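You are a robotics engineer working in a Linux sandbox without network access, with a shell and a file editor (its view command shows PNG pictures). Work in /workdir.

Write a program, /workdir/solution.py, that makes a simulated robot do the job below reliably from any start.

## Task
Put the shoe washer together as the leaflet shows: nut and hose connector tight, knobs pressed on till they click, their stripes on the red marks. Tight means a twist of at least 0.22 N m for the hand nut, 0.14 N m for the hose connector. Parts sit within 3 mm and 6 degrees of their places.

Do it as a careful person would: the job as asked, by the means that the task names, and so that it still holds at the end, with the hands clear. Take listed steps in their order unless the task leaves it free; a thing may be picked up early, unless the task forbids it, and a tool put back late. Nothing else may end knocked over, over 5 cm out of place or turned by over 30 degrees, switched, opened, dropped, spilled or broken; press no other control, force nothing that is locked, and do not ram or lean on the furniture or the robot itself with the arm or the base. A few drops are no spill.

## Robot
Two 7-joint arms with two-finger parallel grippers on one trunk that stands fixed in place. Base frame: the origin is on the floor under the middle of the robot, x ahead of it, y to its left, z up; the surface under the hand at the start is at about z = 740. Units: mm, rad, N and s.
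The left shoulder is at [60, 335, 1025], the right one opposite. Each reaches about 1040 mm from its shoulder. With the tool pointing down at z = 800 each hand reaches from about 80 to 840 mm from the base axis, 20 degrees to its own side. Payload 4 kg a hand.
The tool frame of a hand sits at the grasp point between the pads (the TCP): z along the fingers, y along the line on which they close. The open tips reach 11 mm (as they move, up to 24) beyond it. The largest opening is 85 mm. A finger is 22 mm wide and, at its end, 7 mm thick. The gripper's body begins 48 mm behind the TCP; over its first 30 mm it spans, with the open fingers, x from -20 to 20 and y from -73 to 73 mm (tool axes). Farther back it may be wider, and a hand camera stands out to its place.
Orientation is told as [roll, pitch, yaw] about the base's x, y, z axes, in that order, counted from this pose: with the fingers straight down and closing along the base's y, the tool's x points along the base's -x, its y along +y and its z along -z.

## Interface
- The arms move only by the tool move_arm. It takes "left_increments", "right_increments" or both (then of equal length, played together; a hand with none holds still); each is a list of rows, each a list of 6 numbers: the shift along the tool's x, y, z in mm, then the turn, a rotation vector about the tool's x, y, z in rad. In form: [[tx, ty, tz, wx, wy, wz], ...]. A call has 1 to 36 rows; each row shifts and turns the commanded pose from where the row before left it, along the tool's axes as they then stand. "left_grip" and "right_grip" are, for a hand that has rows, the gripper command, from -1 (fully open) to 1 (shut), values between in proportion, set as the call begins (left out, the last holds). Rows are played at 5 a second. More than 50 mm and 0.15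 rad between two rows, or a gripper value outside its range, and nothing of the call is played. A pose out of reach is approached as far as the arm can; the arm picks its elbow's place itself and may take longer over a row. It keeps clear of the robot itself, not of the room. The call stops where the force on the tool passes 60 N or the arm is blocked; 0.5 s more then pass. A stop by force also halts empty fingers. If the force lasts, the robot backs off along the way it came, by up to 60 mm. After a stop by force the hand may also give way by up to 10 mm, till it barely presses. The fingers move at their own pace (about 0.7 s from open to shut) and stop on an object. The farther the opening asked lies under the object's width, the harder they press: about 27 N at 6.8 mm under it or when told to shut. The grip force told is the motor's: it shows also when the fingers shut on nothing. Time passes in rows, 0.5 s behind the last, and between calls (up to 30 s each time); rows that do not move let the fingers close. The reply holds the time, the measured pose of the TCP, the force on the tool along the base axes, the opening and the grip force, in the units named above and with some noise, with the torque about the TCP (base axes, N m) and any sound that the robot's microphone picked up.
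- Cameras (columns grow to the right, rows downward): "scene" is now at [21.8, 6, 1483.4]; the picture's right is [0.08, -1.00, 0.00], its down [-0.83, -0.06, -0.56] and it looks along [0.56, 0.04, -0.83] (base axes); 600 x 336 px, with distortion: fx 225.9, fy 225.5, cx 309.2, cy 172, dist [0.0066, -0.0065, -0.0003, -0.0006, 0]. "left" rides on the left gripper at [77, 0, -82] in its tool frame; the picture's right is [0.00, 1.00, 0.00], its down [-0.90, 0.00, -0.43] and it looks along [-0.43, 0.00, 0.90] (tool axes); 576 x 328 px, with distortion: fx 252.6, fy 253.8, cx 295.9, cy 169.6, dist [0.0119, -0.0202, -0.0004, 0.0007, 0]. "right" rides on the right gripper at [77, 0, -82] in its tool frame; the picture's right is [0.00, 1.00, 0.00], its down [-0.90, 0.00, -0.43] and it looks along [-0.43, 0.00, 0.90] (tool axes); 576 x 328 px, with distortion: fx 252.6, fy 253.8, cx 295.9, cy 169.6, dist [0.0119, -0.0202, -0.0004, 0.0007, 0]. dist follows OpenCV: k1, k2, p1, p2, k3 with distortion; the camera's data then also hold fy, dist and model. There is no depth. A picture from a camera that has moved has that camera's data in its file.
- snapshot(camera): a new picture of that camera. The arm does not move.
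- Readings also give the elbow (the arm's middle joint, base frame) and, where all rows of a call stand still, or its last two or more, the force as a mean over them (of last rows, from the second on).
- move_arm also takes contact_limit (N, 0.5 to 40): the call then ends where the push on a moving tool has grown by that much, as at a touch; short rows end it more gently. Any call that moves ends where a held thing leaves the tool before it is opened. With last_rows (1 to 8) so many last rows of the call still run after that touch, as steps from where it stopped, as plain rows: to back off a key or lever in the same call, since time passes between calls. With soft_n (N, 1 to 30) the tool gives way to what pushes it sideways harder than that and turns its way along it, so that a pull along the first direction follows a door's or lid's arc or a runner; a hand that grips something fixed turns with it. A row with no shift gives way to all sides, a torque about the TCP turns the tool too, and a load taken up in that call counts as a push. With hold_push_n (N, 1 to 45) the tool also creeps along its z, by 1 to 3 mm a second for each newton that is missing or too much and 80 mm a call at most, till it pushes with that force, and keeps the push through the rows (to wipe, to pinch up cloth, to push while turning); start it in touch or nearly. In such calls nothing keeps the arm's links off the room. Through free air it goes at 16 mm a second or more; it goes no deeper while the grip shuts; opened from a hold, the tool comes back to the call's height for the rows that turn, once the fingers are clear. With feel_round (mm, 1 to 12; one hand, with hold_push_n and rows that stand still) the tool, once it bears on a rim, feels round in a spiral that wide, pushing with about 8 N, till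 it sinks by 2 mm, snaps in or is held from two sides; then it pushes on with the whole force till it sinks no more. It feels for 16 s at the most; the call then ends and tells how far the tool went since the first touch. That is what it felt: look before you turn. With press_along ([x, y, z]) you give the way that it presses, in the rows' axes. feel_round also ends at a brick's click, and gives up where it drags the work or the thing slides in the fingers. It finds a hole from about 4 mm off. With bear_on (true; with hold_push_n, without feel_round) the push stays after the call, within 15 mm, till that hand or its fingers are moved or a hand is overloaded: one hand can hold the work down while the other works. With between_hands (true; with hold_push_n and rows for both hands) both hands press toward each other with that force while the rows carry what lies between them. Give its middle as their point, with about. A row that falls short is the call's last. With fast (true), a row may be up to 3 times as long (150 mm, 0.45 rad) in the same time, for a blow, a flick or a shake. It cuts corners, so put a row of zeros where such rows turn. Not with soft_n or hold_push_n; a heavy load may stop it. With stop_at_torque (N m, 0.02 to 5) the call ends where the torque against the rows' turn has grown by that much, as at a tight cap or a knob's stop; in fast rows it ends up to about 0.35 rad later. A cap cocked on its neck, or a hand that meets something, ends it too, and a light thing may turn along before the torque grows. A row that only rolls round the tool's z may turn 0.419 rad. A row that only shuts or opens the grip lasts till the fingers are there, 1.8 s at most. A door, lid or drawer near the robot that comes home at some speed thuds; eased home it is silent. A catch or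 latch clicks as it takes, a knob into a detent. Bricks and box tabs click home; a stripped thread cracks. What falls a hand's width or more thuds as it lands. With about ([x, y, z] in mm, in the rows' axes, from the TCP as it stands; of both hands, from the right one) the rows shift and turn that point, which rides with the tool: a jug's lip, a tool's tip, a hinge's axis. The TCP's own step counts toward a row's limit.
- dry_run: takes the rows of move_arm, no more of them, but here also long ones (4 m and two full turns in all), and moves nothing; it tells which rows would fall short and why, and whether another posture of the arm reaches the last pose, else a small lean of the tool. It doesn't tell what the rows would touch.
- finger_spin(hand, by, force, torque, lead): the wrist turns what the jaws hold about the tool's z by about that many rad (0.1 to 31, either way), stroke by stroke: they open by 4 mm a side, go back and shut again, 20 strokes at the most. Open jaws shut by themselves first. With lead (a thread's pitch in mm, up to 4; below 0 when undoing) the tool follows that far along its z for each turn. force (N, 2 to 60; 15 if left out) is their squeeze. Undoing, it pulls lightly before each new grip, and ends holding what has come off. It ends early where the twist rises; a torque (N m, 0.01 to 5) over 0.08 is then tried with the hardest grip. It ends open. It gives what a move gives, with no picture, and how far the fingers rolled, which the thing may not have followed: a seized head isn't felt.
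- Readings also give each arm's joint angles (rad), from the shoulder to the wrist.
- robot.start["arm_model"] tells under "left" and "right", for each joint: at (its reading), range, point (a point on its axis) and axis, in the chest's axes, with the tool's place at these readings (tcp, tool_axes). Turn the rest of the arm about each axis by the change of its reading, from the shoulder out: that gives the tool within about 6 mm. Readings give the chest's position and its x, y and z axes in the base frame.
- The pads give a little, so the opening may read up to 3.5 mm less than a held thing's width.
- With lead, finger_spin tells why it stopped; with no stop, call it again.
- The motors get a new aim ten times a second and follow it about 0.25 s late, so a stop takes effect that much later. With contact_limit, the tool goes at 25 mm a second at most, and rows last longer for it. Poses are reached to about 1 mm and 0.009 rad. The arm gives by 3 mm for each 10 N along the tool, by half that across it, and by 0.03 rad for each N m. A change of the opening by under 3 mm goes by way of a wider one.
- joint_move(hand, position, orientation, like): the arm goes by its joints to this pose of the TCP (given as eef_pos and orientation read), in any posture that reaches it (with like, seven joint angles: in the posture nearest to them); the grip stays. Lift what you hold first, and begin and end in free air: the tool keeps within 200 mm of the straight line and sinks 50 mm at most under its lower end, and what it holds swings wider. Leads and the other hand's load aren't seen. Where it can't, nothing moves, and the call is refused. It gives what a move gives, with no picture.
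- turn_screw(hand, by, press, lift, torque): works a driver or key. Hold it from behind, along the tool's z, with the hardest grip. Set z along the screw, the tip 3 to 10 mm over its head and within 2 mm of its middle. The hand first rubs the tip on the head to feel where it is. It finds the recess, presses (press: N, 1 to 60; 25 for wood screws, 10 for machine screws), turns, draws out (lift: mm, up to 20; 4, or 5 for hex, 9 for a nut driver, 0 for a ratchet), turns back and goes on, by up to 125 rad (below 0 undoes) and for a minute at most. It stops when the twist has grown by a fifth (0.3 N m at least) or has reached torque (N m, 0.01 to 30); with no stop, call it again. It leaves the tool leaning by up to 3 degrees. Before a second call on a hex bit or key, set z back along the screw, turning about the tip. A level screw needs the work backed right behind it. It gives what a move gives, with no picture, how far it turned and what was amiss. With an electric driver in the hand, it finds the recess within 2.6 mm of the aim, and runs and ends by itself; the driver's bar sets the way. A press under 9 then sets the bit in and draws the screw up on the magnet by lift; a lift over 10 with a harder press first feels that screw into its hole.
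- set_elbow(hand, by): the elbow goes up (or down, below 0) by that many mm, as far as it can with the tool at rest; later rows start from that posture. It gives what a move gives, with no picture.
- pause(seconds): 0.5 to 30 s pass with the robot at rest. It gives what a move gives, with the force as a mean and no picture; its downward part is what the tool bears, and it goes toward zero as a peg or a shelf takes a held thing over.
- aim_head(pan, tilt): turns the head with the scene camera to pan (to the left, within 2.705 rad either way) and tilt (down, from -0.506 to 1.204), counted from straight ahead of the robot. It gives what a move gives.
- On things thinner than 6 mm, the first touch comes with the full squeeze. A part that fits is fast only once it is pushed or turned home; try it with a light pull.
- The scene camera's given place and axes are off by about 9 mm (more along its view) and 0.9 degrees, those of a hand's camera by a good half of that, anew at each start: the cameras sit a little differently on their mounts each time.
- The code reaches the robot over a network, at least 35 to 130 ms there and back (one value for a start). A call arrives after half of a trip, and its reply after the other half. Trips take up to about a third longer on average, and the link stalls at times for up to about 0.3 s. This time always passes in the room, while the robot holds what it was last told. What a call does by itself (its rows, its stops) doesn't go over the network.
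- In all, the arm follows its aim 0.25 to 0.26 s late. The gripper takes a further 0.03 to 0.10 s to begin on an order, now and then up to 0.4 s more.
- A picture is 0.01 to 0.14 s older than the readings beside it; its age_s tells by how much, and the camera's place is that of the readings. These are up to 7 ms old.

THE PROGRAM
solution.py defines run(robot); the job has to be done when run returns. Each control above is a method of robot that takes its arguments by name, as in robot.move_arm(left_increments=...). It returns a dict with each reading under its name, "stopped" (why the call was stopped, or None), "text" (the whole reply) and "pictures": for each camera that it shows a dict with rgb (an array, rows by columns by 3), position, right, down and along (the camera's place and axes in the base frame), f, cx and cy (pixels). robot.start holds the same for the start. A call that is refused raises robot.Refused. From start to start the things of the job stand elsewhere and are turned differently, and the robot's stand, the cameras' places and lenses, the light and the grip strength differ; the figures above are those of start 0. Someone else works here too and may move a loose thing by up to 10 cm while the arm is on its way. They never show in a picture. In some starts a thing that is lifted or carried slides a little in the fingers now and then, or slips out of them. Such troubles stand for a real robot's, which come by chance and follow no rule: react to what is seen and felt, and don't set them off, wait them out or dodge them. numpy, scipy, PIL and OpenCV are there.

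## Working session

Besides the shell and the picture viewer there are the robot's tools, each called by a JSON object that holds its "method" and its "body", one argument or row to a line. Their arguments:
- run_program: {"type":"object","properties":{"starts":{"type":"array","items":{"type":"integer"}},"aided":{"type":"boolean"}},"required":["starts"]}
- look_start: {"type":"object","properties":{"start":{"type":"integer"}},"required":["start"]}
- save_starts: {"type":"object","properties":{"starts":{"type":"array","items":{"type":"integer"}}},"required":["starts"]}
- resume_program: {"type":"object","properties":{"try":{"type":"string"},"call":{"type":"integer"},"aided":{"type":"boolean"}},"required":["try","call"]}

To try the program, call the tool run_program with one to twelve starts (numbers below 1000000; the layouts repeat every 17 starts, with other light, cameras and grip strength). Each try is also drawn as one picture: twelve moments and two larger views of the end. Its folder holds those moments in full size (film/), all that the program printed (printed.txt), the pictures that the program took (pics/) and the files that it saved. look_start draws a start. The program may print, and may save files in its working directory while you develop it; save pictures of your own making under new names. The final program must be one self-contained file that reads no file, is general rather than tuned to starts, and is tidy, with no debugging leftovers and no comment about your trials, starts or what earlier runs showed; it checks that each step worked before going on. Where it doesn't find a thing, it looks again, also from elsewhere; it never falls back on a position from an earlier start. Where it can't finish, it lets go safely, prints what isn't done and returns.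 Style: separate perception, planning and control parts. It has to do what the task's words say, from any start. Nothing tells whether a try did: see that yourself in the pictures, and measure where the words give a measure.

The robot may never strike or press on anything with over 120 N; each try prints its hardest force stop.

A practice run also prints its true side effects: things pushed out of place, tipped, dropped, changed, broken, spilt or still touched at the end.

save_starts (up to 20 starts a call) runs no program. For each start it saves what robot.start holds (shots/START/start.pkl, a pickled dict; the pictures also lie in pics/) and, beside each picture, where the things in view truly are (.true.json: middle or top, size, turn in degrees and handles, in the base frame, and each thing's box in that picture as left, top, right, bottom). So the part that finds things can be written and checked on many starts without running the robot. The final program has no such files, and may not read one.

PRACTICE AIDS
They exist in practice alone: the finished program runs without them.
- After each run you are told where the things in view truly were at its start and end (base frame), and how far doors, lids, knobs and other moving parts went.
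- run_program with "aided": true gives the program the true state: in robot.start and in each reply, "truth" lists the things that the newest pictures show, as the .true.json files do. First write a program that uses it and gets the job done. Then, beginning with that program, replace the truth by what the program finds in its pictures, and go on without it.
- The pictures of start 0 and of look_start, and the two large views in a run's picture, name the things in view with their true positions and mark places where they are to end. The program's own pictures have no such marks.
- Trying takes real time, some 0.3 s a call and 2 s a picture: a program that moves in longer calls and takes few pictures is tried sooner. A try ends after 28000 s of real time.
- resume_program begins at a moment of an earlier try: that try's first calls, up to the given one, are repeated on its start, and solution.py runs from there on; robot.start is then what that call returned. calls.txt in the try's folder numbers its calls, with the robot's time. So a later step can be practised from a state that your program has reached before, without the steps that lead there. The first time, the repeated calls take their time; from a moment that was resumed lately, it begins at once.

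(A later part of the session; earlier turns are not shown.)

```bash
cd /workdir; cat src/40_finding.py
```

```text
# ======================================================================================
# Perception: finding things
# ======================================================================================

CHANCE = np.random.default_rng(0)
# Colours that a surface of another colour may be taken for.
BLUISH = ("casing", "pale", "steel")
LOOKS_LIKE = {**{colour: (*SHADES,) for colour in (*SHADES, "mesh", "wall")}, **{colour: (*SHADES, "blue") for colour in BLUISH},
              "wood": ("orange", "brass", "pink", "grey", "bristle"), "orange": ("brass", "wood", "pink"),
              "yellow": ("brass",), "red": ("pink",), "blue": ("black", "bristle"), "print": TELLING, "finger": TELLING}


class Sight:
    """A view together with the known things in it, which hide some of it and account for some."""

    def __init__(self, view, bodies=()):
        self.view, self.rays = view, view.rays(view.grid)
        self.depth = np.full(view.grid.shape[:2], 1e5, np.float32)
        self.known, self._gains = {}, {}
        for body in (*view.screens, *bodies):
            self.add(body)

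    def add(self, body):
        depth, index, _ = (part.reshape(*self.depth.shape, -1) for part in body.cast(self.view.eye, self.rays))
        index = np.where(depth < self.depth[..., None], index, -1)[..., 0]
        self.depth, self._gains = np.minimum(self.depth, depth[..., 0], dtype=np.float32), {}
        colours = np.array([solid.colour for solid in body.solids] + [""])[index]
        for colour in set(colours[index >= 0]):
            covered = ndimage.binary_dilation(index >= 0 if isinstance(body, Part) else colours == colour)
            if colour in BLUISH:
                covered &= self.view.evidence("deep blue")[1::3, 1::3] < 0.5
            for alike in (colour, *LOOKS_LIKE.get(colour, ())):
                self.known[alike] = self.accounted(alike) | covered

    def at(self, table, pixels):
        """Entries of a table over the view's grid at pixels."""
        cells = np.clip(pixels // 3, 0, np.array(table.shape[::-1]) - 1).astype(int)
        return table[cells[..., 1], cells[..., 0]]

    def accounted(self, colour):
        """The cells of the grid in which known things would account for a colour."""
        return self.known.get(colour, np.zeros(self.depth.shape, bool))

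    def gain(self, colour):
        """Down to -1 where the picture lacks a colour; up to 1 where it has it and nothing known accounts for that."""
        if colour not in self._gains:
            gain = 2 * self.view.evidence(colour) - 1
            accounted = cv2.resize(self.accounted(colour).astype(np.uint8), gain.shape[::-1], interpolation=cv2.INTER_NEAREST)
            self._gains[colour] = np.where(accounted, np.minimum(gain, 0), gain)
        return self._gains[colour]

    def votes(self, colour, points):
        """The gain at each point of a table of points; 0 where it can't be seen."""
        local = apply(inverse(self.view.pose), points).astype(np.float32)
        pixels = self.view.pixels(local)
        gains = cv2.remap(self.gain(colour), pixels[..., 0], pixels[..., 1], cv2.INTER_LINEAR)
        return gains * (self.at(self.depth, pixels) > norm(local) - 8)

    def patches(self, kind):
        """Rays to the patches of about a part's size and colour that nothing known accounts for."""
        shape = self.depth.shape[::-1]
        gain = cv2.resize(np.maximum(self.gain(kind.colour), 0), shape, interpolation=cv2.INTER_AREA)
        width = 0.6 * kind.patch * self.view.focus[0] / 3 / (self.view.eye[2] - TABLE_HEIGHT)
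        contrast = cv2.GaussianBlur(gain, (0, 0), width) - cv2.GaussianBlur(gain, (0, 0), 2.5 * width)
        peaks = (contrast == ndimage.maximum_filter(contrast, int(3 * width) | 3)) & (contrast > 0.1)
        return self.rays[peaks.ravel()], self.depth[peaks]

    def compare(self, part, new):
        """A part's outline against the patch of its colour: overlap, share in sight and area gained.

        For a `new` part, what known things account for doesn't count.
        """
        view, colour = self.view, part.kind.colour
        distance = norm(part.middle - view.eye)
        corners, margin = view.project(part.corners()), 7 * view.focus[0] / distance
        low, high = corners.min(0) - margin, corners.max(0) + margin
        if np.any(high < 0) or np.any(low > view.size) or np.any(high - low > 1500):
            return 0.0, 0.0, 0.0
        stride = max(1.0, np.sqrt(np.prod(high - low) / 4000))
        pixels = np.stack(np.meshgrid(*(np.arange(*ends, stride) for ends in zip(low, high))), -1)
        depth, index, normals = (table.reshape(*pixels.shape[:2], -1) for table in part.cast(view.eye, view.rays(pixels)))
        depth, index = depth[..., 0], index[..., 0]
        own = np.array([solid.colour == colour for solid in part.solids] + [False])[index] * 1.0
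        if colour == "white":
            own *= ramp(normals[..., 2], -0.1, 0.6)     # white sides are as dim as the table
        halo = (ndimage.distance_transform_edt(index < 0) * stride < margin) & (index < 0)
        free = view.holds(pixels) & (self.at(self.depth, pixels) > np.minimum(depth, distance) - 8)
        shown = free & ~(self.at(self.accounted(colour), pixels) & (halo | new))
        found = sample(view.evidence(colour), pixels).clip(0, 1)
        joint = np.sum(own * shown) + np.sum(halo * found * np.where(shown, 1, 0.3 * free))
        gain = np.sum(own * free * sample(self.gain(colour), pixels))
        for number, solid in enumerate(part.solids):
            if solid.colour != colour and solid.colour in TELLING:
                gain += np.sum(sample(self.gain(solid.colour), pixels)[free & (index == number)])
        return np.sum(own * shown * found) / max(joint, 1), np.sum(own * shown) / max(own.sum(), 1), gain * stride ** 2


@dataclass
class Match:
    overlap: float      # of a part's outline and the patch of its colour, from 0 to 1
    views: float        # how many full views of it the sights add up to
    gain: float         # rises with each pixel that the pose accounts for, to compare poses by


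def match(part, sights, place=None, new=True):
    overlaps, shares, gains = np.array([sight.compare(part, new) for sight in sights] + [(0, 0, 0)]).T
    scales = [norm(sight.view.eye - (part.middle if place is None else place)) / sight.view.focus[0] for sight in sights]
    return Match(overlaps @ shares ** 2 / max(shares @ shares, 1e-6), shares.sum(), gains[:-1] @ np.square(scales))


@lru_cache
class Skin:
    """Points all over a shape, by which many poses of it are weighed against pictures at once."""

    def __init__(self, solids, count=330):
        body, corners = Body(solids, np.eye(4)), corners_of(solids)
        self.middle, size = (corners.min(0) + corners.max(0)) / 2, np.ptp(corners, axis=0)
        steps = np.arange(120) + 0.5
        height = 1 - steps / 60
        self.outlooks = np.c_[np.sqrt(1 - height ** 2)[:, None] * np.c_[np.cos(2.4 * steps), np.sin(2.4 * steps)], height]
        eyes = self.middle + self.outlooks * max(600, 1.5 * norm(size))
        found = []
        for eye in eyes[::3]:
            rays = unit(self.middle + size * CHANCE.uniform(-0.5, 0.5, (250, 3)) - eye)
            depth, index, normals = body.cast(eye, rays)
            found.append(np.c_[eye + rays * np.where(index < 0, 0, depth)[:, None], normals, index][index >= 0])
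        found = CHANCE.permutation(np.vstack(found))
        found = found[np.isin([solids[int(index)].colour for index in found[:, 6]], TELLING)]
        for spacing in norm(size) * 0.02 * 1.1 ** np.arange(30):
            cells = np.c_[found[:, :3] // spacing, np.round(found[:, 3:6] * 0.71)]
            chosen = found[np.unique(cells, axis=0, return_index=True)[1]]
            if len(chosen) <= count:
                break
        self.points, self.normals = chosen[:, :3], chosen[:, 3:6]
        self.colours = np.array([solids[int(index)].colour for index in chosen[:, 6]])
        self.shown = np.array([body.cast(eye, unit(self.points - eye))[0] > norm(self.points - eye) - 1 for eye in eyes])
        self.worth = np.where(self.colours == self.colours[np.argmin(chosen[:, 6])], 4, 2) / len(chosen)

    def scores(self, poses, sights, place):
        """Each pose's silhouette, summed over the sights' gains; `place` is where the poses are about."""
        points = self.points @ poses[:, :3, :3].transpose(0, 2, 1) + poses[:, None, :3, 3]
        total = np.zeros(len(poses))
        for sight in sights:
            eyes = np.einsum("nji,nj->ni", poses[:, :3, :3], sight.view.eye - poses[:, :3, 3])
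            offsets = eyes - self.middle
            facing = np.maximum(eyes @ self.normals.T - dot(self.points, self.normals), 0)
            shown = self.shown[np.argmax(offsets @ self.outlooks.T, axis=1)] * facing * self.worth
            for colour in set(self.colours):
                own = self.colours == colour
                total += (dot(sight.votes(colour, points[:, own]), shown[:, own])
                          * norm(place - sight.view.eye) ** 2 / norm(offsets) ** 3)
        return total


def jostled(poses, spreads, middle):
    """Poses shifted and turned at random, in their own axes and about a point of theirs."""
    steps = CHANCE.normal(size=(len(poses), 6)) * spreads
    moves = np.tile(np.eye(4), (len(poses), 1, 1))
    moves[:, :3, :3] = Rotation.from_rotvec(steps[:, 3:]).as_matrix()
    moves[:, :3, 3] = steps[:, :3] + middle - moves[:, :3, :3] @ middle
    return poses @ moves


def climb(rate, poses, spreads, middle, chains=16, rounds=9):
    """Improves the best rated poses by trial, dropping the laggards; gives three, the best first."""
    ratings = rate(poses)
    for number in range(rounds):
        best = np.argsort(-ratings)[:max(3, int(chains * 0.72 ** number))]
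        poses, ratings, brood = poses[best], ratings[best], max(5, 60 // len(best))
        young = jostled(poses.repeat(brood, 0), np.multiply(spreads, 0.75 ** number), middle)
        poses = np.concatenate([poses[:, None], young.reshape(len(best), brood, 4, 4)], 1)
        ratings = np.c_[ratings, rate(young).reshape(len(best), brood)]
        poses, ratings = poses[np.arange(len(best)), ratings.argmax(1)], ratings.max(1)
    return poses[np.argsort(-ratings)], np.sort(ratings)[::-1]


def scattered(pose, xs, ys, headings):
    return np.array([pose @ shift(x, y) @ turn(z=angle) for x, y, angle in itertools.product(xs, ys, headings)])


def locate(solids, sights, poses, spread, attitude=np.eye(4)):
    """The level pose, at or near one of `poses`, at which a large thing suits the sights best."""
    skin, place = Skin(solids), poses[:, :3, 3].mean(0)
    spreads = (spread, spread, 0, 0, 0, spread / norm(skin.points - skin.middle).max())
    poses, ratings = climb(lambda tried: skin.scores(tried @ attitude, sights, place), poses, spreads, np.zeros(3), 10, 10)
    return poses[0], ratings[0]


def over_table(table, points, beyond=150):
    """Which points are over the table, or a little beyond its ends, where another may adjoin it."""
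    return np.all(abs(apply(inverse(table.pose), points)[..., :2]) < np.add(TABLE[0].half, (0, beyond)), axis=-1)


def seeds(kind, sights, table):
    """Points over the table at which the sights agree on a patch of a part's colour, the likeliest first."""
    rises = np.r_[min(kind.height, 30) / 2, np.arange(20, 200, 6)]
    lines = []
    for sight in sights:
        rays, depths = sight.patches(kind)
        rays, depths = rays[rays[:, 2] < -0.3], depths[rays[:, 2] < -0.3]
        depths = np.minimum(depths, (TABLE_HEIGHT - sight.view.eye[2]) / rays[:, 2])
        lines += list(sight.view.eye + rays[:, None] * (depths[:, None] + rises / rays[:, 2:])[..., None])
    if not lines:
        return []
    lines = np.array(lines)
    around = [np.zeros(3)] + [apply(turn(z=angle), (0.7 * kind.patch, 0, 0)) for angle in np.arange(6) * np.pi / 3]
    votes = sum(sight.votes(kind.colour, lines + offset) + 0.5 * abs(sight.votes(kind.colour, lines + offset))
                for sight in sights for offset in around) / len(around)
    votes = np.where(over_table(table, lines), votes - rises / 400, -1)
    points, votes = lines[np.arange(len(lines)), votes.argmax(1)], votes.max(1)
    return [points[number] for number in np.argsort(-votes) if votes[number] > 0.15]


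def rough_poses(kind, seed, sights, ground):
    """Likely poses of a part at a seed: upright on the ground, and lying or leaning."""
    skin, corners = Skin(kind.solids), corners_of(kind.solids)
    eye = min((sight.view.eye for sight in sights), key=lambda place: norm(place - seed))

    def heights(poses):
        return (poses[:, 2, :3] @ corners.T).min(1) + poses[:, 2, 3] - ground

    def guesses(leans):
        angles = np.c_[CHANCE.uniform(0, 2 * np.pi, len(leans)), leans, CHANCE.uniform(0, 2 * np.pi, len(leans))]
        poses = np.tile(np.eye(4), (len(leans), 1, 1))
        poses[:, :3, :3] = Rotation.from_euler("ZYZ", angles).as_matrix()
        poses[:, 2, 3] -= heights(poses)
        offsets = poses[:, :3, 2] * CHANCE.uniform(0, kind.height, (len(leans), 1))
        along = (poses[:, 2, 3] + offsets[:, 2] - seed[2]) / (eye[2] - seed[2]) * CHANCE.integers(0, 2, len(leans))
        poses[:, :2, 3] = (seed + along[:, None] * (eye - seed) - offsets + CHANCE.normal(0, 4, offsets.shape))[:, :2]
        return poses

    def rate(poses):
        above = heights(poses)
        return skin.scores(poses, sights, seed) * (1 - 0.004 * above.clip(0, 25) + 0.03 * above.clip(-25, 0))

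    if not kind.is_long:
        return [climb(rate, guesses(np.zeros(60)), (4, 4, 0, 0, 0, 0.4), skin.middle, 4, 7)[0][0],
                climb(rate, guesses(np.full(100, np.pi / 2)), (4, 4, 4, 0.2, 0.2, 0.4), skin.middle, 8, 7)[0][0]]
    found = []
    for leans, spreads in ((np.zeros(100), (3, 3, 5, 0, 0, 0.4)),
                           (CHANCE.choice([0.3, 0.6, 0.9, 1.2, 1.4] + [np.pi / 2] * 4, 500), (4, 4, 12, 0.1, 0.1, 0.4))):
        found.append((*(best[0] for best in climb(rate, guesses(leans), spreads, skin.middle, 12, 7)), spreads))
    poses = []
    for pose, rating, spreads in found:
        if rating >= max(other[1] - 0.15 * abs(other[1]) for other in found):
            # The outline tells little of the roll round the long axis, or of which end is which.
            for end, side in itertools.product((0, np.pi) if lean(pose) > 0.9 else (0,), (0, np.pi)):
                variants = [pose @ shift(*skin.middle) @ turn(y=end) @ turn(z=side + roll) @ shift(*-skin.middle)
                            for roll in np.arange(-2, 3) * np.pi / 5]
                poses.append(climb(rate, np.array(variants), np.multiply(spreads, (0.7,) * 5 + (0.4,)), skin.middle, 5)[0][0])
    return poses


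def aligned(part, views, others):
    """An upright part turned so that its hole, ribs, corners or stripe lie on the views' crispest edges."""
    def crispness(pose):
        groups = [group for group in (Edges(view, Part(part.kind, pose), others, 1.5) for view in views) if group.count]
        for group in groups:
            group.measure(1.0)
        return sum(group.weight.sum() - 0.3 * group.count for group in groups)

    angles = np.arange(0, 2 * np.pi / part.kind.symmetry - 0.01, 0.087 if part.kind is DISC else 0.175)
    return Part(part.kind, max((part.pose @ turn(z=angle) for angle in angles), key=crispness))


def refine(part, views, others=(), reaches=(5, 3, 2, 1.5)):
    """Fits a part's edges; one that stands upright stays so, and on the table if it is there."""
    if lean(part.pose) > 0.01:
        return fit_edges(views, part, (5, 5, 5, 0.12, 0.12, 0.12), reaches, others, frame(part.middle))
    rise = 0.001 if abs(part.pose[2, 3] - TABLE_HEIGHT) < 0.01 else 4
    return fit_edges(views, part, (4, 4, rise, 1e-5, 1e-5, 0.2), reaches, others)


def measure(part, views, others):
    """Like `refine`, but it sets a part on the table that nearly is, and finds a heading that the outline doesn't tell."""
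    fit = refine(part, views, others)
    if lean(fit.pose) > 0.01:
        return fit
    above = fit.pose[2, 3] - TABLE_HEIGHT
    part = Part(part.kind, raised(fit.pose, -above) if above < 4 else fit.pose)
    if part.kind.symmetry and not part.kind.is_long:
        part = aligned(part, views, others)
    return refine(part, views, others, (2, 1.5, 1.5))


def estimate(kind, seed, sights, bodies, guesses=()):
    """The fit that best accounts for the sights at a seed; upright unless it is clearly not."""
    ground = seed[2] + 5 - first_hit(bodies, seed + 5 * UP, -UP[None])[0]

    def rating(fit):
        gain = match(Part(kind, fit.pose), sights, seed).gain
        return gain + abs(gain) * (0.5 * fit.share + (0.15 if kind.is_long else 0.3) * (lean(fit.pose) < 0.01))

    poses = [*guesses, *rough_poses(kind, seed, sights, ground if ground > TABLE_HEIGHT + 45 else TABLE_HEIGHT)]
    return max((measure(Part(kind, pose), [sight.view for sight in sights[:4]], bodies) for pose in poses), key=rating)


def collides(part, bodies):
    """Whether a part would be deep inside one of the bodies."""
    core = apply(part.pose, Skin(part.solids).points)
    return any(np.mean(body.distance(core) < -2) > 0.3 for body in bodies)


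def find(kind, sights, table, bodies, wanted, blanks):
    """Up to `wanted` parts of a kind; each is added to the sights and to `bodies` as it is found.

    At `blanks` a close look has shown none, so only a sure find counts there.
    """
    found, doubtful, tried = [], [], []

    def accept(part):
        found.append(part)
        bodies.append(part)
        for sight in sights:
            sight.add(part)

    for seed in seeds(kind, sights, table):
        if len(found) == wanted or len(tried) > 3 * wanted + 6:
            break
        if any(norm(seed - other) < 20 for other in tried) or any(part.distance(seed) < 12 for part in found):
            continue
        near = [sight for sight in sights if sight.view.sees(seed[None], bodies)[0]]
        near = sorted(near, key=lambda sight: norm(sight.view.eye - seed))[:7]
        if not any(sight.votes(kind.colour, seed[None, None])[0, 0] for sight in near):
            continue
        tried.append(seed)
        fit = estimate(kind, seed, near, bodies)
        part = Part(kind, fit.pose)
        if collides(part, bodies) or not over_table(table, part.middle):
            continue
        agreement = match(part, near)
        part.m, part.share = agreement, fit.share  #DEBUG
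        if agreement.overlap > 0.6 and fit.share > 0.6 and agreement.views > min(1.2, 0.6 * len(sights)):
            accept(part)
        elif all(norm(part.middle - blank) > 30 for blank in blanks):
            likeness = agreement.overlap * fit.share
            if likeness > (0.25 if over_table(table, part.middle, 0) else 0.4) and agreement.views > 0.3:
                doubtful.append((likeness * min(agreement.views, 1.5), part))
    for _, part in sorted(doubtful, key=lambda pair: -pair[0]):
        agreement = match(part, sights)
        if len(found) < wanted and agreement.overlap > 0.4 and agreement.views > 0.3:
            accept(part)
    return found


def fit_held(view, part, tool, bodies, margin):
    """Fits a part between the fingers.  It may have slid or tipped, but only a fit that is better by `margin` counts."""
    closing = tool[:3, 1]
    up = unit(UP - closing * closing[2])
    pivot = frame(tool[:3, 3], np.c_[np.cross(closing, up), closing, up])
    spin = 0.03 if part.kind is KNOB else 0.002     # the pads set a part's heading; only the knob's stripe tells more

    def slid(pose, across):
        return fit_edges([view], Part(part.kind, pose), (across, 0.3, 3, 0.01, 0.06, spin), (6, 3, 2, 1.5), pivot=pivot)

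    def best(fits):
        return max(fits, key=lambda fit: fit.share)

    kept = fit_edges([view], part, (0.2, 0.3, 0.3, 0.002, 0.004, spin), (2, 1.5), pivot=pivot)
    moved = best(slid(part.pose, across) for across in (0.05, 3))
    if max(kept.share, moved.share) < 0.7:
        steps = itertools.product(np.arange(-9, 10, 3), np.arange(-12, 4, 3), np.arange(-0.45, 0.46, 0.05))
        poses = np.array([pivot @ shift(x, 0, z) @ turn(y=tip) @ inverse(pivot) @ part.pose for x, z, tip in steps])
        ratings = Skin(part.solids).scores(poses, [Sight(view, bodies)], part.middle)
        moved = best([moved, *(slid(pose, 3) for pose in poses[np.argsort(-ratings)[:12:2]])])
    if moved.share > max(kept.share + margin, 0.5 + margin):
        return moved.pose
    return kept.pose if part.kind is KNOB else part.pose


LEVEL = (1, 1, 0.002, 1e-5, 1e-5, 0.006)    # spreads, for each mm, of a thing that stands on the table


def facing(views, washer):
    """The washer's pose or the one turned half round: whichever has the console's white top where the views show it."""
    top = np.array(list(itertools.product(range(165, 220, 10), range(-120, 121, 10), [CONSOLE_TOP])))

    def whiteness(pose):
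        points = apply(pose, top)
        white = np.concatenate([sample(view.evidence("white"), view.project(points)[None])[0][view.sees(points)] for view in views])
        return np.sum(white - 0.6) / (len(white) + len(top))

    return max((washer, washer @ turn(z=np.pi)), key=whiteness)


def locate_washer(views):
    """The washer's rough pose, from views of the whole of it."""
    poses = scattered(shift(z=TABLE_HEIGHT), range(300, 750, 45), range(-270, 271, 45), np.arange(12) * np.pi / 6)
    return facing(views, locate(WASHER_HULL, [Sight(view) for view in views], poses, 18)[0])


def locate_rails(views, near):
    """The washer's rough pose near a known place, from views into its tub."""
    poses = scattered(near, range(-75, 76, 25), range(-75, 76, 25), np.arange(18) * np.pi / 18)
    rails = tuple(solid for solid in WASHER_HULL if solid.colour == "green")
    return facing(views, locate(rails, [Sight(view) for view in views], poses, 12)[0])


def calibrate(views, washer):
    """Learns how a camera sits from its views of the washer, and fits the washer's pose."""
    camera, tries = views[0].camera, []
    for depth in (0, -10, 10, -20, 20):
        camera.mount = shift(z=depth)
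        fit = fit_edges(views, Body(WASHER, washer), np.multiply(LEVEL, 8), (12, 8, 5, 3, 2, 1.5), cameras=[camera], spacing=5)
        tries.append((fit, camera.mount))
        if fit.share > 0.9:
            break
    fit, camera.mount = max(tries, key=lambda done: done[0].share)
    return fit_edges(views, Body(WASHER, fit.pose), np.multiply(LEVEL, 3), (2, 1.5), cameras=[camera])


def find_furniture(sights, washer):
    """The table, and the wall, the leaflet and the racks, which are added to the sights."""
    level = frame(washer[:3, 3])
    table = Body(TABLE, locate(TABLE, sights, scattered(level, range(-100, 251, 50), range(-250, 251, 50), (0,)), 25)[0])
    table.pose = fit_edges([sight.view for sight in sights], table, np.multiply(LEVEL, 20), (30, 20, 12, 6, 3),
                           [Body(WASHER_HULL, washer)], spacing=12).pose
    furniture = []

    def add(*bodies):
        for body in bodies:
            furniture.append(body)
            for sight in sights:
                sight.add(body)

    add(Body(WALL, table.pose))
    poses = scattered(table.pose, range(-50, 200, 40), range(-400, 401, 50), (-0.3, 0, 0.3))
    stand = locate(SHEET, sights, poses, 20, SHEET_ON_STAND)[0]
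    sheet = fit_edges([sight.view for sight in sights], Body(SHEET, stand @ SHEET_ON_STAND), np.multiply(LEVEL, 10),
                      (12, 8, 4, 3), [Body(WASHER_HULL, washer)], frame(stand[:3, 3]), spacing=8).pose
    add(Body(SHEET, sheet), Body(STAND, sheet @ inverse(SHEET_ON_STAND)))
    for side in (1, -1):
        poses = scattered(table.pose, range(-200, 201, 50), side * np.arange(0, 590, 25), (-0.3, 0, 0.3))
        poses = poses[Body(WASHER_HULL, washer).distance(poses[:, :3, 3]) > 50]
        rack = Body(RACK, locate(RACK_ON_TABLE, sights, poses, 12)[0])
        add(Body(RACK, fit_edges([sight.view for sight in sights], rack, np.multiply(LEVEL, 10), (14, 10, 6, 3),
                                 [Body(WASHER_HULL, washer)], spacing=5).pose))
    return table, furniture
```

```bash
cd /workdir; cat src/45_scene.py src/50_paths.py
```

```text
# ======================================================================================
# Perception: what is known of the scene
# ======================================================================================

# The plainest parts are sought first, since each one found accounts for some of the pictures.
SEARCH_ORDER = (BRUSH, FILTER, *RINGS.values(), DISC, NUT, CUP, CONNECTOR, KNOB, SPACER)


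class Scene:
    """The washer, the furniture, the loose parts and those that are in their seats."""

    def __init__(self, washer):
        self.washer, self.steps = washer, leaflet_steps()
        self.table, self.loose = None, []
        self.furniture = [Body(WALL, frame(washer[:3, 3] + (70, 0, 0)))]    # till it has been seen
        self.filled = {}    # for each filled seat, its part's pose in the washer's frame
        self.blanks = {kind: [] for kind in SEARCH_ORDER}   # where a part was believed to be, but wasn't

    def fitted(self, without=None):
        return [Part(seat.kind, self.washer @ pose) for seat, pose in self.filled.items() if seat is not without]

    def fixed(self):
        return [Body(WASHER_HULL, self.washer), *self.furniture, *self.fitted()]

    def bodies(self, *without):
        return [*self.fixed(), *(part for part in self.loose if part not in without)]

    @contextmanager
    def without(self, part):
        """The scene as it will be once a part has been taken away."""
        loose, self.loose = self.loose, [other for other in self.loose if other is not part]
        yield
        self.loose = loose

    def vacant(self, seats=None):
        return [seat for seat in seats or itertools.chain(*self.steps) if seat not in self.filled]

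    def parts(self, kind):
        return [part for part in self.loose if part.kind is kind]

    def missing(self):
        """How many parts of each kind are neither in a seat nor known to lie about."""
        counts = {kind: sum(seat.kind is kind for seat in self.vacant()) - len(self.parts(kind)) for kind in SEARCH_ORDER}
        return {kind: count for kind, count in counts.items() if count > 0}

    def stands_free(self, part):
        """Whether a part stands on the bare table, so that one view tells its whole pose."""
        foot = part.pose[:3, 3]
        return (lean(part.pose) < 0.01 and abs(foot[2] - TABLE_HEIGHT) < 0.5
                and all(body.distance(foot) > 5 for body in self.fixed()))

    def orient(self, views, tub_views):
        """Settles the side that the console is on and fits washer, cameras and furniture."""
        self.washer = facing([*views, *tub_views], self.washer)
        cameras = list({id(view.camera): view.camera for view in tub_views}.values())
        near = [view for view in views if norm((view.eye - self.washer[:3, 3])[:2]) < 330]
        fit = fit_edges([*tub_views, *near], Body(WASHER, self.washer), np.multiply(LEVEL, 3), (3, 2, 1.5), cameras=cameras)
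        note("orient", fit.pose, share=fit.share, mounts=[step_between(np.eye(4), c.mount) * (1, 1, 1, 57, 57, 57) for c in cameras])  #DEBUG
        self.washer = fit.pose
        self.table, self.furniture = find_furniture([Sight(view, self.fixed()[:1]) for view in views], self.washer)

    def forget_gone(self, views, but=None):
        """Forgets the loose parts that fresh views show not to be where they were, and gives them."""
        sights = [Sight(view, self.bodies()) for view in views]
        agreements = [match(part, sights, new=False) for part in self.loose]
        gone = [part for part, agreement in zip(self.loose, agreements)
                if agreement.views > 0.7 and agreement.overlap < 0.3 and part is not but]
        for part, agreement in zip(self.loose, agreements):  #DEBUG
            if agreement.views > 0.7 and agreement.overlap < 0.45: note("weak " + part.kind.name, part.pose, overlap=agreement.overlap, views=agreement.views)  #DEBUG
        self.loose = [part for part in self.loose if part not in gone]
        return gone

    def seek_missing(self, views):
        bodies = self.bodies()
        sights = [Sight(view, bodies) for view in views]
        for kind, count in self.missing().items():
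            before = len(self.loose)  #DEBUG
            self.loose += find(kind, sights, self.table, bodies, count, self.blanks[kind])
            for part in self.loose[before:]: note("found " + kind.name, part.pose, m=getattr(part, "m", None) and (part.m.overlap, part.m.views, part.share))  #DEBUG

    def reassess(self, part, views):
        """Works out a loose part's pose anew from close views; forgets the part if it isn't there."""
        bodies = self.bodies(part)
        sights = [Sight(view, bodies) for view in views]
        place, fit = part.middle, estimate(part.kind, part.middle, sights, bodies, [part.pose])
        agreement = match(Part(part.kind, fit.pose), sights, new=False)
        note("reassess " + part.kind.name, fit.pose, share=fit.share, overlap=agreement.overlap, moved=gap(part.pose, fit.pose))  #DEBUG
        part.pose, part.views = fit.pose, views
        if agreement.overlap < 0.45 or fit.share < 0.35 or collides(part, bodies):
            self.loose.remove(part)
            self.blanks[part.kind].append(place)

    def confirm(self, part, view):
        """Corrects a loose part's pose, if a fresh view shows it about where it was."""
        bodies = self.bodies(part)
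        fit = measure(part, [*part.views, view], bodies)
        seen = Part(part.kind, fit.pose)
        agreement = match(seen, [Sight(view, bodies)], new=False)
        share = fit_edges([view], seen, np.multiply(LEVEL, 0.3), (1.5,), bodies).share
        note("confirm " + part.kind.name, fit.pose, share=share, overlap=agreement.overlap, views=agreement.views, moved=step_between(part.pose, fit.pose) * (1, 1, 1, 57, 57, 57))  #DEBUG
        moved = norm(seen.middle - part.middle)
        # The hand's shadow dulls the colours, so crisp edges make up for a poor overlap.
        if share < 0.55 or moved > 10 or agreement.overlap < (0.2 if part.views and moved < 1.5 else max(0.3, 1 - share)):
            return False
        part.pose = fit.pose
        return True

    def track_washer(self, view, others=()):
        """Follows the washer, which isn't fixed to the table; False if the view doesn't show it as expected."""
        for spread, reaches in ((2, (3, 2, 1.5)), (10, (16, 10, 6, 3, 2, 1.5))):
            fit = fit_edges([view], Body(WASHER, self.washer), np.multiply(LEVEL, spread), reaches, [*self.fitted(), *others])
            note("washer", None, share=fit.share, moved=step_between(self.washer, fit.pose)[[0, 1, 5]] * (1, 1, 57), doubt=fit.doubt[[0, 1, 5]] * (1, 1, 57))  #DEBUG
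            if fit.share > 0.65:
                step = abs(step_between(self.washer, fit.pose))
                if np.any((step > np.multiply(LEVEL, 0.9) + 3 * fit.doubt)[[0, 1, 5]]):
                    self.washer = fit.pose
                return True
        return False

    def seat_error(self, seat, views, likeness=0.15):
        """The step from a filled seat to its part as the views show it; None if the part isn't there."""
        part = Part(seat.kind, self.washer @ self.filled[seat])
        bodies = [Body(WASHER, self.washer), *self.fitted(seat)]
        start = aligned(part, views, bodies) if seat.kind is KNOB else part
        fit = fit_edges(views, start, (1, 1, 2, 1e-5, 1e-5, 0.1), (4, 2, 1.5), bodies)
        agreement = match(Part(seat.kind, fit.pose), [Sight(view, bodies) for view in views], new=False)
        note("seated " + seat.kind.name, None, share=fit.share, overlap=agreement.overlap, views=agreement.views, error=step_between(part.pose, fit.pose)[[0, 1, 2, 5]] * (1, 1, 1, 57))  #DEBUG
        return step_between(part.pose, fit.pose) if agreement.overlap * fit.share > likeness else None
# ======================================================================================
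# Planning: reach, room and paths
# ======================================================================================

CRUISE = 195.0          # across the table the hand and its load keep this far above it
ROOMY = 30.0            # more room than this is not told apart


def eased(distance, angle, pace=30.0):
    """Shares of a move, one for each row, that start and end gently."""
    count = int(np.ceil(max(distance / pace, angle / 0.09))) + 1
    even = np.arange(1, count + 1) / count
    return even * even * (3 - 2 * even)


def line(start, end, pace=30.0):
    """Poses along the straight way, without the start."""
    return np.array([blend(start, end, share) for share in eased(*gap(start, end), pace)])


def downward(spin=0.0, tilt=0.0):
    """The tool pointing down, tilted toward its camera's side and then turned about the upright."""
    return turn(z=spin) @ turn(y=np.pi + tilt)


class Arm:
    """An arm's reach, worked out for the posture with the elbow up."""

    def __init__(self, side, start):
        model = start["arm_model"][side]
        points = np.array(model["point"])
        self.side, self.sign = side, 1 if side == "left" else -1
        self.shoulder = start["chest position"] + points[1] @ np.array(start["chest axes"])
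        self.upper, self.fore = norm(points[3] - points[1]), norm(points[5] - points[3])
        self.hand = norm(model["tcp"] - points[5])
        self.rest = shift(*self.shoulder + (320, 270 * self.sign, 95)) @ downward(np.pi, 0.2)

    def joints(self, positions, directions):
        """Wrist, elbow and the wrist's hinge for places and directions of the tool."""
        wrist = positions - self.hand * directions
        span, toward = norm(wrist - self.shoulder)[..., None], unit(wrist - self.shoulder)
        along = (self.upper ** 2 - self.fore ** 2 + span ** 2) / (2 * span)
        out = np.sqrt(np.maximum(self.upper ** 2 - along ** 2, 0))
        elbow = self.shoulder + along * toward + out * unit(UP - toward * toward[..., 2:])
        return wrist, elbow, unit(np.cross(wrist - elbow, directions))

    def bearing(self, pose):
        """The heading from the shoulder to the wrist."""
        x, y, _ = pose[:3, 3] - self.hand * pose[:3, 2] - self.shoulder
        return np.arctan2(y, x)

    def posture(self, pose):
        """Rough joint angles, with the elbow up and ahead, for a tool that points down on that bearing."""
        return [-self.sign * self.bearing(pose), 0.2, 0.0, 1.1, 0.0, 1.75, 0.0]

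    def perches(self, pose):
        """Poses near the shoulder, and about on the bearing of a pose, in which the arm can change its posture."""
        bearing = self.sign * np.clip(self.sign * self.bearing(pose), -0.9, 1.2)
        return [shift(*self.shoulder) @ turn(z=bearing + aside) @ shift(radius) @ downward(np.pi)
                for aside in (0, 0.5, -0.5) for radius in (400, 350)]

    def lean_out(self, poses):
        """How far the upper arm leans toward the hand; where it stands upright the arm may wind itself up."""
        wrist, elbow, _ = self.joints(poses[..., :3, 3], poses[..., :3, 2])
        return dot(elbow - self.shoulder, unit((wrist - self.shoulder) * (1, 1, 0))) / self.upper

    def roll(self, poses):
        """The last joint's angle."""
        hinge = self.joints(poses[..., :3, 3], poses[..., :3, 2])[2]
        return np.arctan2(-dot(hinge, poses[..., :3, 0]), -dot(hinge, poses[..., :3, 1]))

    def strain(self, poses):
        """0 for poses well within reach, rising to 1 at its bounds."""
        wrist, elbow, _ = self.joints(poses[..., :3, 3], poses[..., :3, 2])
        span = norm(wrist - self.shoulder)
        bend = np.arccos(np.clip(dot(unit(wrist - elbow), poses[..., :3, 2]), -1, 1))
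        stretch = self.upper + self.fore - 14
        return np.max([np.zeros_like(span), 1 + (span - stretch) / 45, 1 + (275 - span) / 45,
                       1 + (bend - 1.95) / 0.15, 1 + (0.3 - bend) / 0.2, 1 + (abs(self.roll(poses)) - 2.8) / 0.4,
                       1 + (150 - norm((wrist - self.shoulder)[..., :2])) / 60], axis=0)

    def arc(self, start, end, pace=30.0):
        """Poses along a straight way on which the last joint turns evenly, so never past its ends."""
        rolls = self.roll(start), self.roll(end)
        angle = abs(rolls[1] - rolls[0]) + norm(end[:3, 2] - start[:3, 2])
        while True:
            shares = np.r_[0, eased(gap(start, end)[0], angle, pace)][:, None]
            positions = start[:3, 3] + shares * (end[:3, 3] - start[:3, 3])
            z = unit(start[:3, 2] + shares * (end[:3, 2] - start[:3, 2]))
            hinge, roll = self.joints(positions, z)[2], rolls[0] + shares * (rolls[1] - rolls[0])
            y = -np.cos(roll) * hinge - np.sin(roll) * np.cross(z, hinge)
            poses = np.tile(np.eye(4), (len(shares), 1, 1))
            poses[:, :3] = np.stack([np.cross(y, z), y, z, positions], -1)
            turns = np.arccos(np.clip((np.sum(poses[1:, :3, :3] * poses[:-1, :3, :3], (1, 2)) - 1) / 2, -1, 1))
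            if turns.max() < 0.14 or angle > 15:
                return poses[1:]
            angle = max(angle, 0.09 * len(turns)) * 1.25


class Room:
    """What a hand has to keep clear of, and the ways that it has."""

    def __init__(self, arm, bodies, opening, load=None):
        self.arm, self.bodies = arm, bodies
        self.spheres = hand_spheres(round(opening))
        if load is not None:
            self.spheres = np.vstack([self.spheres, np.c_[apply(load.pose, load.kind.spheres[:, :3]),
                                                          load.kind.spheres[:, 3]]])

    def _balls(self, poses):
        wrist, elbow, _ = self.arm.joints(poses[:, :3, 3], poses[:, :3, 2])
        forearm = wrist[:, None] + np.linspace(0.2, 1, 5)[:, None] * (elbow - wrist)[:, None]
        middles = np.einsum("nij,kj->nki", poses[:, :3, :3], self.spheres[:, :3]) + poses[:, None, :3, 3]
        return np.concatenate([middles, forearm], 1), np.r_[self.spheres[:, 3], 55, 60, 65, 70, 75]

    def heights(self, poses):
        """How far the lowest point of the hand and its load is above the table."""
        middles, radii = self._balls(np.reshape(poses, (-1, 4, 4)))
        return (middles[..., 2] - radii).min(1) - TABLE_HEIGHT

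    def clearance(self, poses):
        """The room round the hand at each pose; the table is known so well that a third will do."""
        poses = np.asarray(poses)
        middles, radii = self._balls(poses.reshape(-1, 4, 4))
        radii = np.broadcast_to(radii, middles.shape[:2])
        room = np.minimum(3 * (middles[..., 2] - radii - TABLE_HEIGHT), ROOMY)
        for body in self.bodies:
            low, high = body.bounds
            near = np.all(abs(middles - (low + high) / 2) < (high - low) / 2 + radii[..., None] + ROOMY, axis=-1)
            if near.any():
                room[near] = np.minimum(room[near], body.distance(middles[near]) - radii[near])
        return room.min(1).reshape(poses.shape[:-2])

    def allows(self, poses, room, strain=1.0):
        return self.arm.strain(poses).max() <= strain and bool(np.all(self.clearance(poses) >= room))

    def _climbs(self, pose, height):
        """Ways from a pose up to a height: straight, slanting toward the shoulder, or along the tool."""
        rise = height - self.heights(pose)[0]
        strain = max(1.0, self.arm.strain(pose) + 0.1)
        room = min(self.clearance(pose) - 1.5, 12)
        inward = unit((self.arm.shoulder - pose[:3, 3]) * (1, 1, 0))
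        if rise <= 0:
            yield pose, np.zeros((0, 4, 4))
            return
        backward = -pose[:3, 2] * (1, 1, 0) / max(-pose[2, 2], 0.5)
        slants = [0 * inward, 0.35 * inward, backward, 0.8 * inward, -0.4 * inward]
        slants += [0.5 * apply(turn(z=angle), inward) for angle in (1.0, -1.0, 2.0, -2.0)]
        for slant, tilt in sorted(itertools.product(slants, (0, 0.3, 0.55)), key=lambda way: norm(way[0]) + 1.5 * way[1]):
            top = frame(pose[:3, 3] + rise * (UP + slant), (turn(*np.cross(UP, inward) * tilt) @ pose)[:3, :3])
            top = raised(top, height - self.heights(top)[0])
            if self.arm.strain(top) <= 1:
                way = line(pose, top, 22)
                if self.allows(way, np.minimum(room + norm(way[:, :3, 3] - pose[:3, 3]) / 25, 12), strain):
                    yield top, way

    def routes(self, start, end):
        """Ways from one pose to another, the plainest first; each is a table of poses."""
        strain = max(1.0, self.arm.strain(start) + 0.1, self.arm.strain(end) + 0.1)
        lowest = min(self.heights([start, end]))
        if lowest >= CRUISE or norm((end - start)[:2, 3]) < 90:
            way = self.arm.arc(start, end)
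            room = min(self.clearance([start, end]).min() - 1.5, 15)
            if self.allows(way, room, strain) and self.heights(way).min() > min(lowest, CRUISE) - 12:
                yield way
        for height in (CRUISE, TUB_TOP + 16, TUB_TOP + 45, TUB_TOP + 80, TUB_TOP + 120):
            ups = list(itertools.islice(self._climbs(start, height), 3))
            downs = list(itertools.islice(self._climbs(end, height), 3)) if ups else []
            for (first, up), (last, down) in itertools.product(ups, downs):
                room = min(self.clearance([first, last]).min() - 1.5, 18)
                for across in self._crossings(first, last):
                    if self.allows(across, room, strain) and self.heights(across).min() > CRUISE - 25:
                        yield np.concatenate([up, across, down[-2::-1], end[None]])
                        break

    def _crossings(self, first, last):
        direct = self.arm.arc(first, last)
        yield direct
        middle = direct[len(direct) // 2]
        outward = unit((middle[:3, 3] - self.arm.shoulder) * (1, 1, 0))
        for out, up in ((0, 40), (-100, 20), (100, 20), (-180, 60)):
            via = shift(*out * outward + up * UP) @ middle
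            yield np.concatenate([self.arm.arc(first, via), self.arm.arc(via, last)])


def viewpoints(room, target, distance, current, wish=UP, roll=None, earlier=(), floor=0.0):
    """Tool poses from which the camera sees a point, the best first.

    `wish` is the direction to look from, `roll` the last joint's angle to prefer, and `earlier` are
    places that it has been seen from and that the new one is to differ from.  The hand stays
    `floor` above the table.
    """
    directions = [UP] + [apply(turn(z=spin) @ turn(y=tilt), UP) for tilt in (0.25, 0.5, 0.8)
                         for spin in np.arange(12) * np.pi / 6]
    poses, costs = [], []
    for direction, reach in itertools.product(directions, (distance, distance * 1.35)):
        if first_hit(room.bodies, target + direction * reach, -direction[None])[0] < reach - 25:
            continue
        likeness = sum(ramp(norm(direction - unit(place - target)), 0.6, 0.1) for place in earlier)
        for spin in np.arange(12) * np.pi / 6:
            camera = shift(*target + direction * reach) @ swing(UP, direction) @ downward(spin)
            poses.append(camera @ inverse(CAMERA_ON_TOOL))
            costs.append(2 * norm(direction - wish) + 2 * likeness + 2 * (reach / distance - 1))
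    if not poses:
        return []
    poses, arm = np.array(poses), room.arm
    strain, rolls = arm.strain(poses), arm.roll(poses)
    costs += 0.5 * strain + 0.5 * (1 + poses[:, 2, 2]) + norm(poses[:, :3, 3] - current[:3, 3]) / 600
    costs += ramp(arm.lean_out(poses), 0.2, -0.1)
    costs += 0.12 * abs(rolls - arm.roll(current)) if roll is None else 0.6 * abs(rolls - roll)
    poses = poses[np.argsort(costs)][strain[np.argsort(costs)] < 0.9]
    return poses[(room.clearance(poses) >= 20) & (room.heights(poses) >= floor)] if len(poses) else []
```

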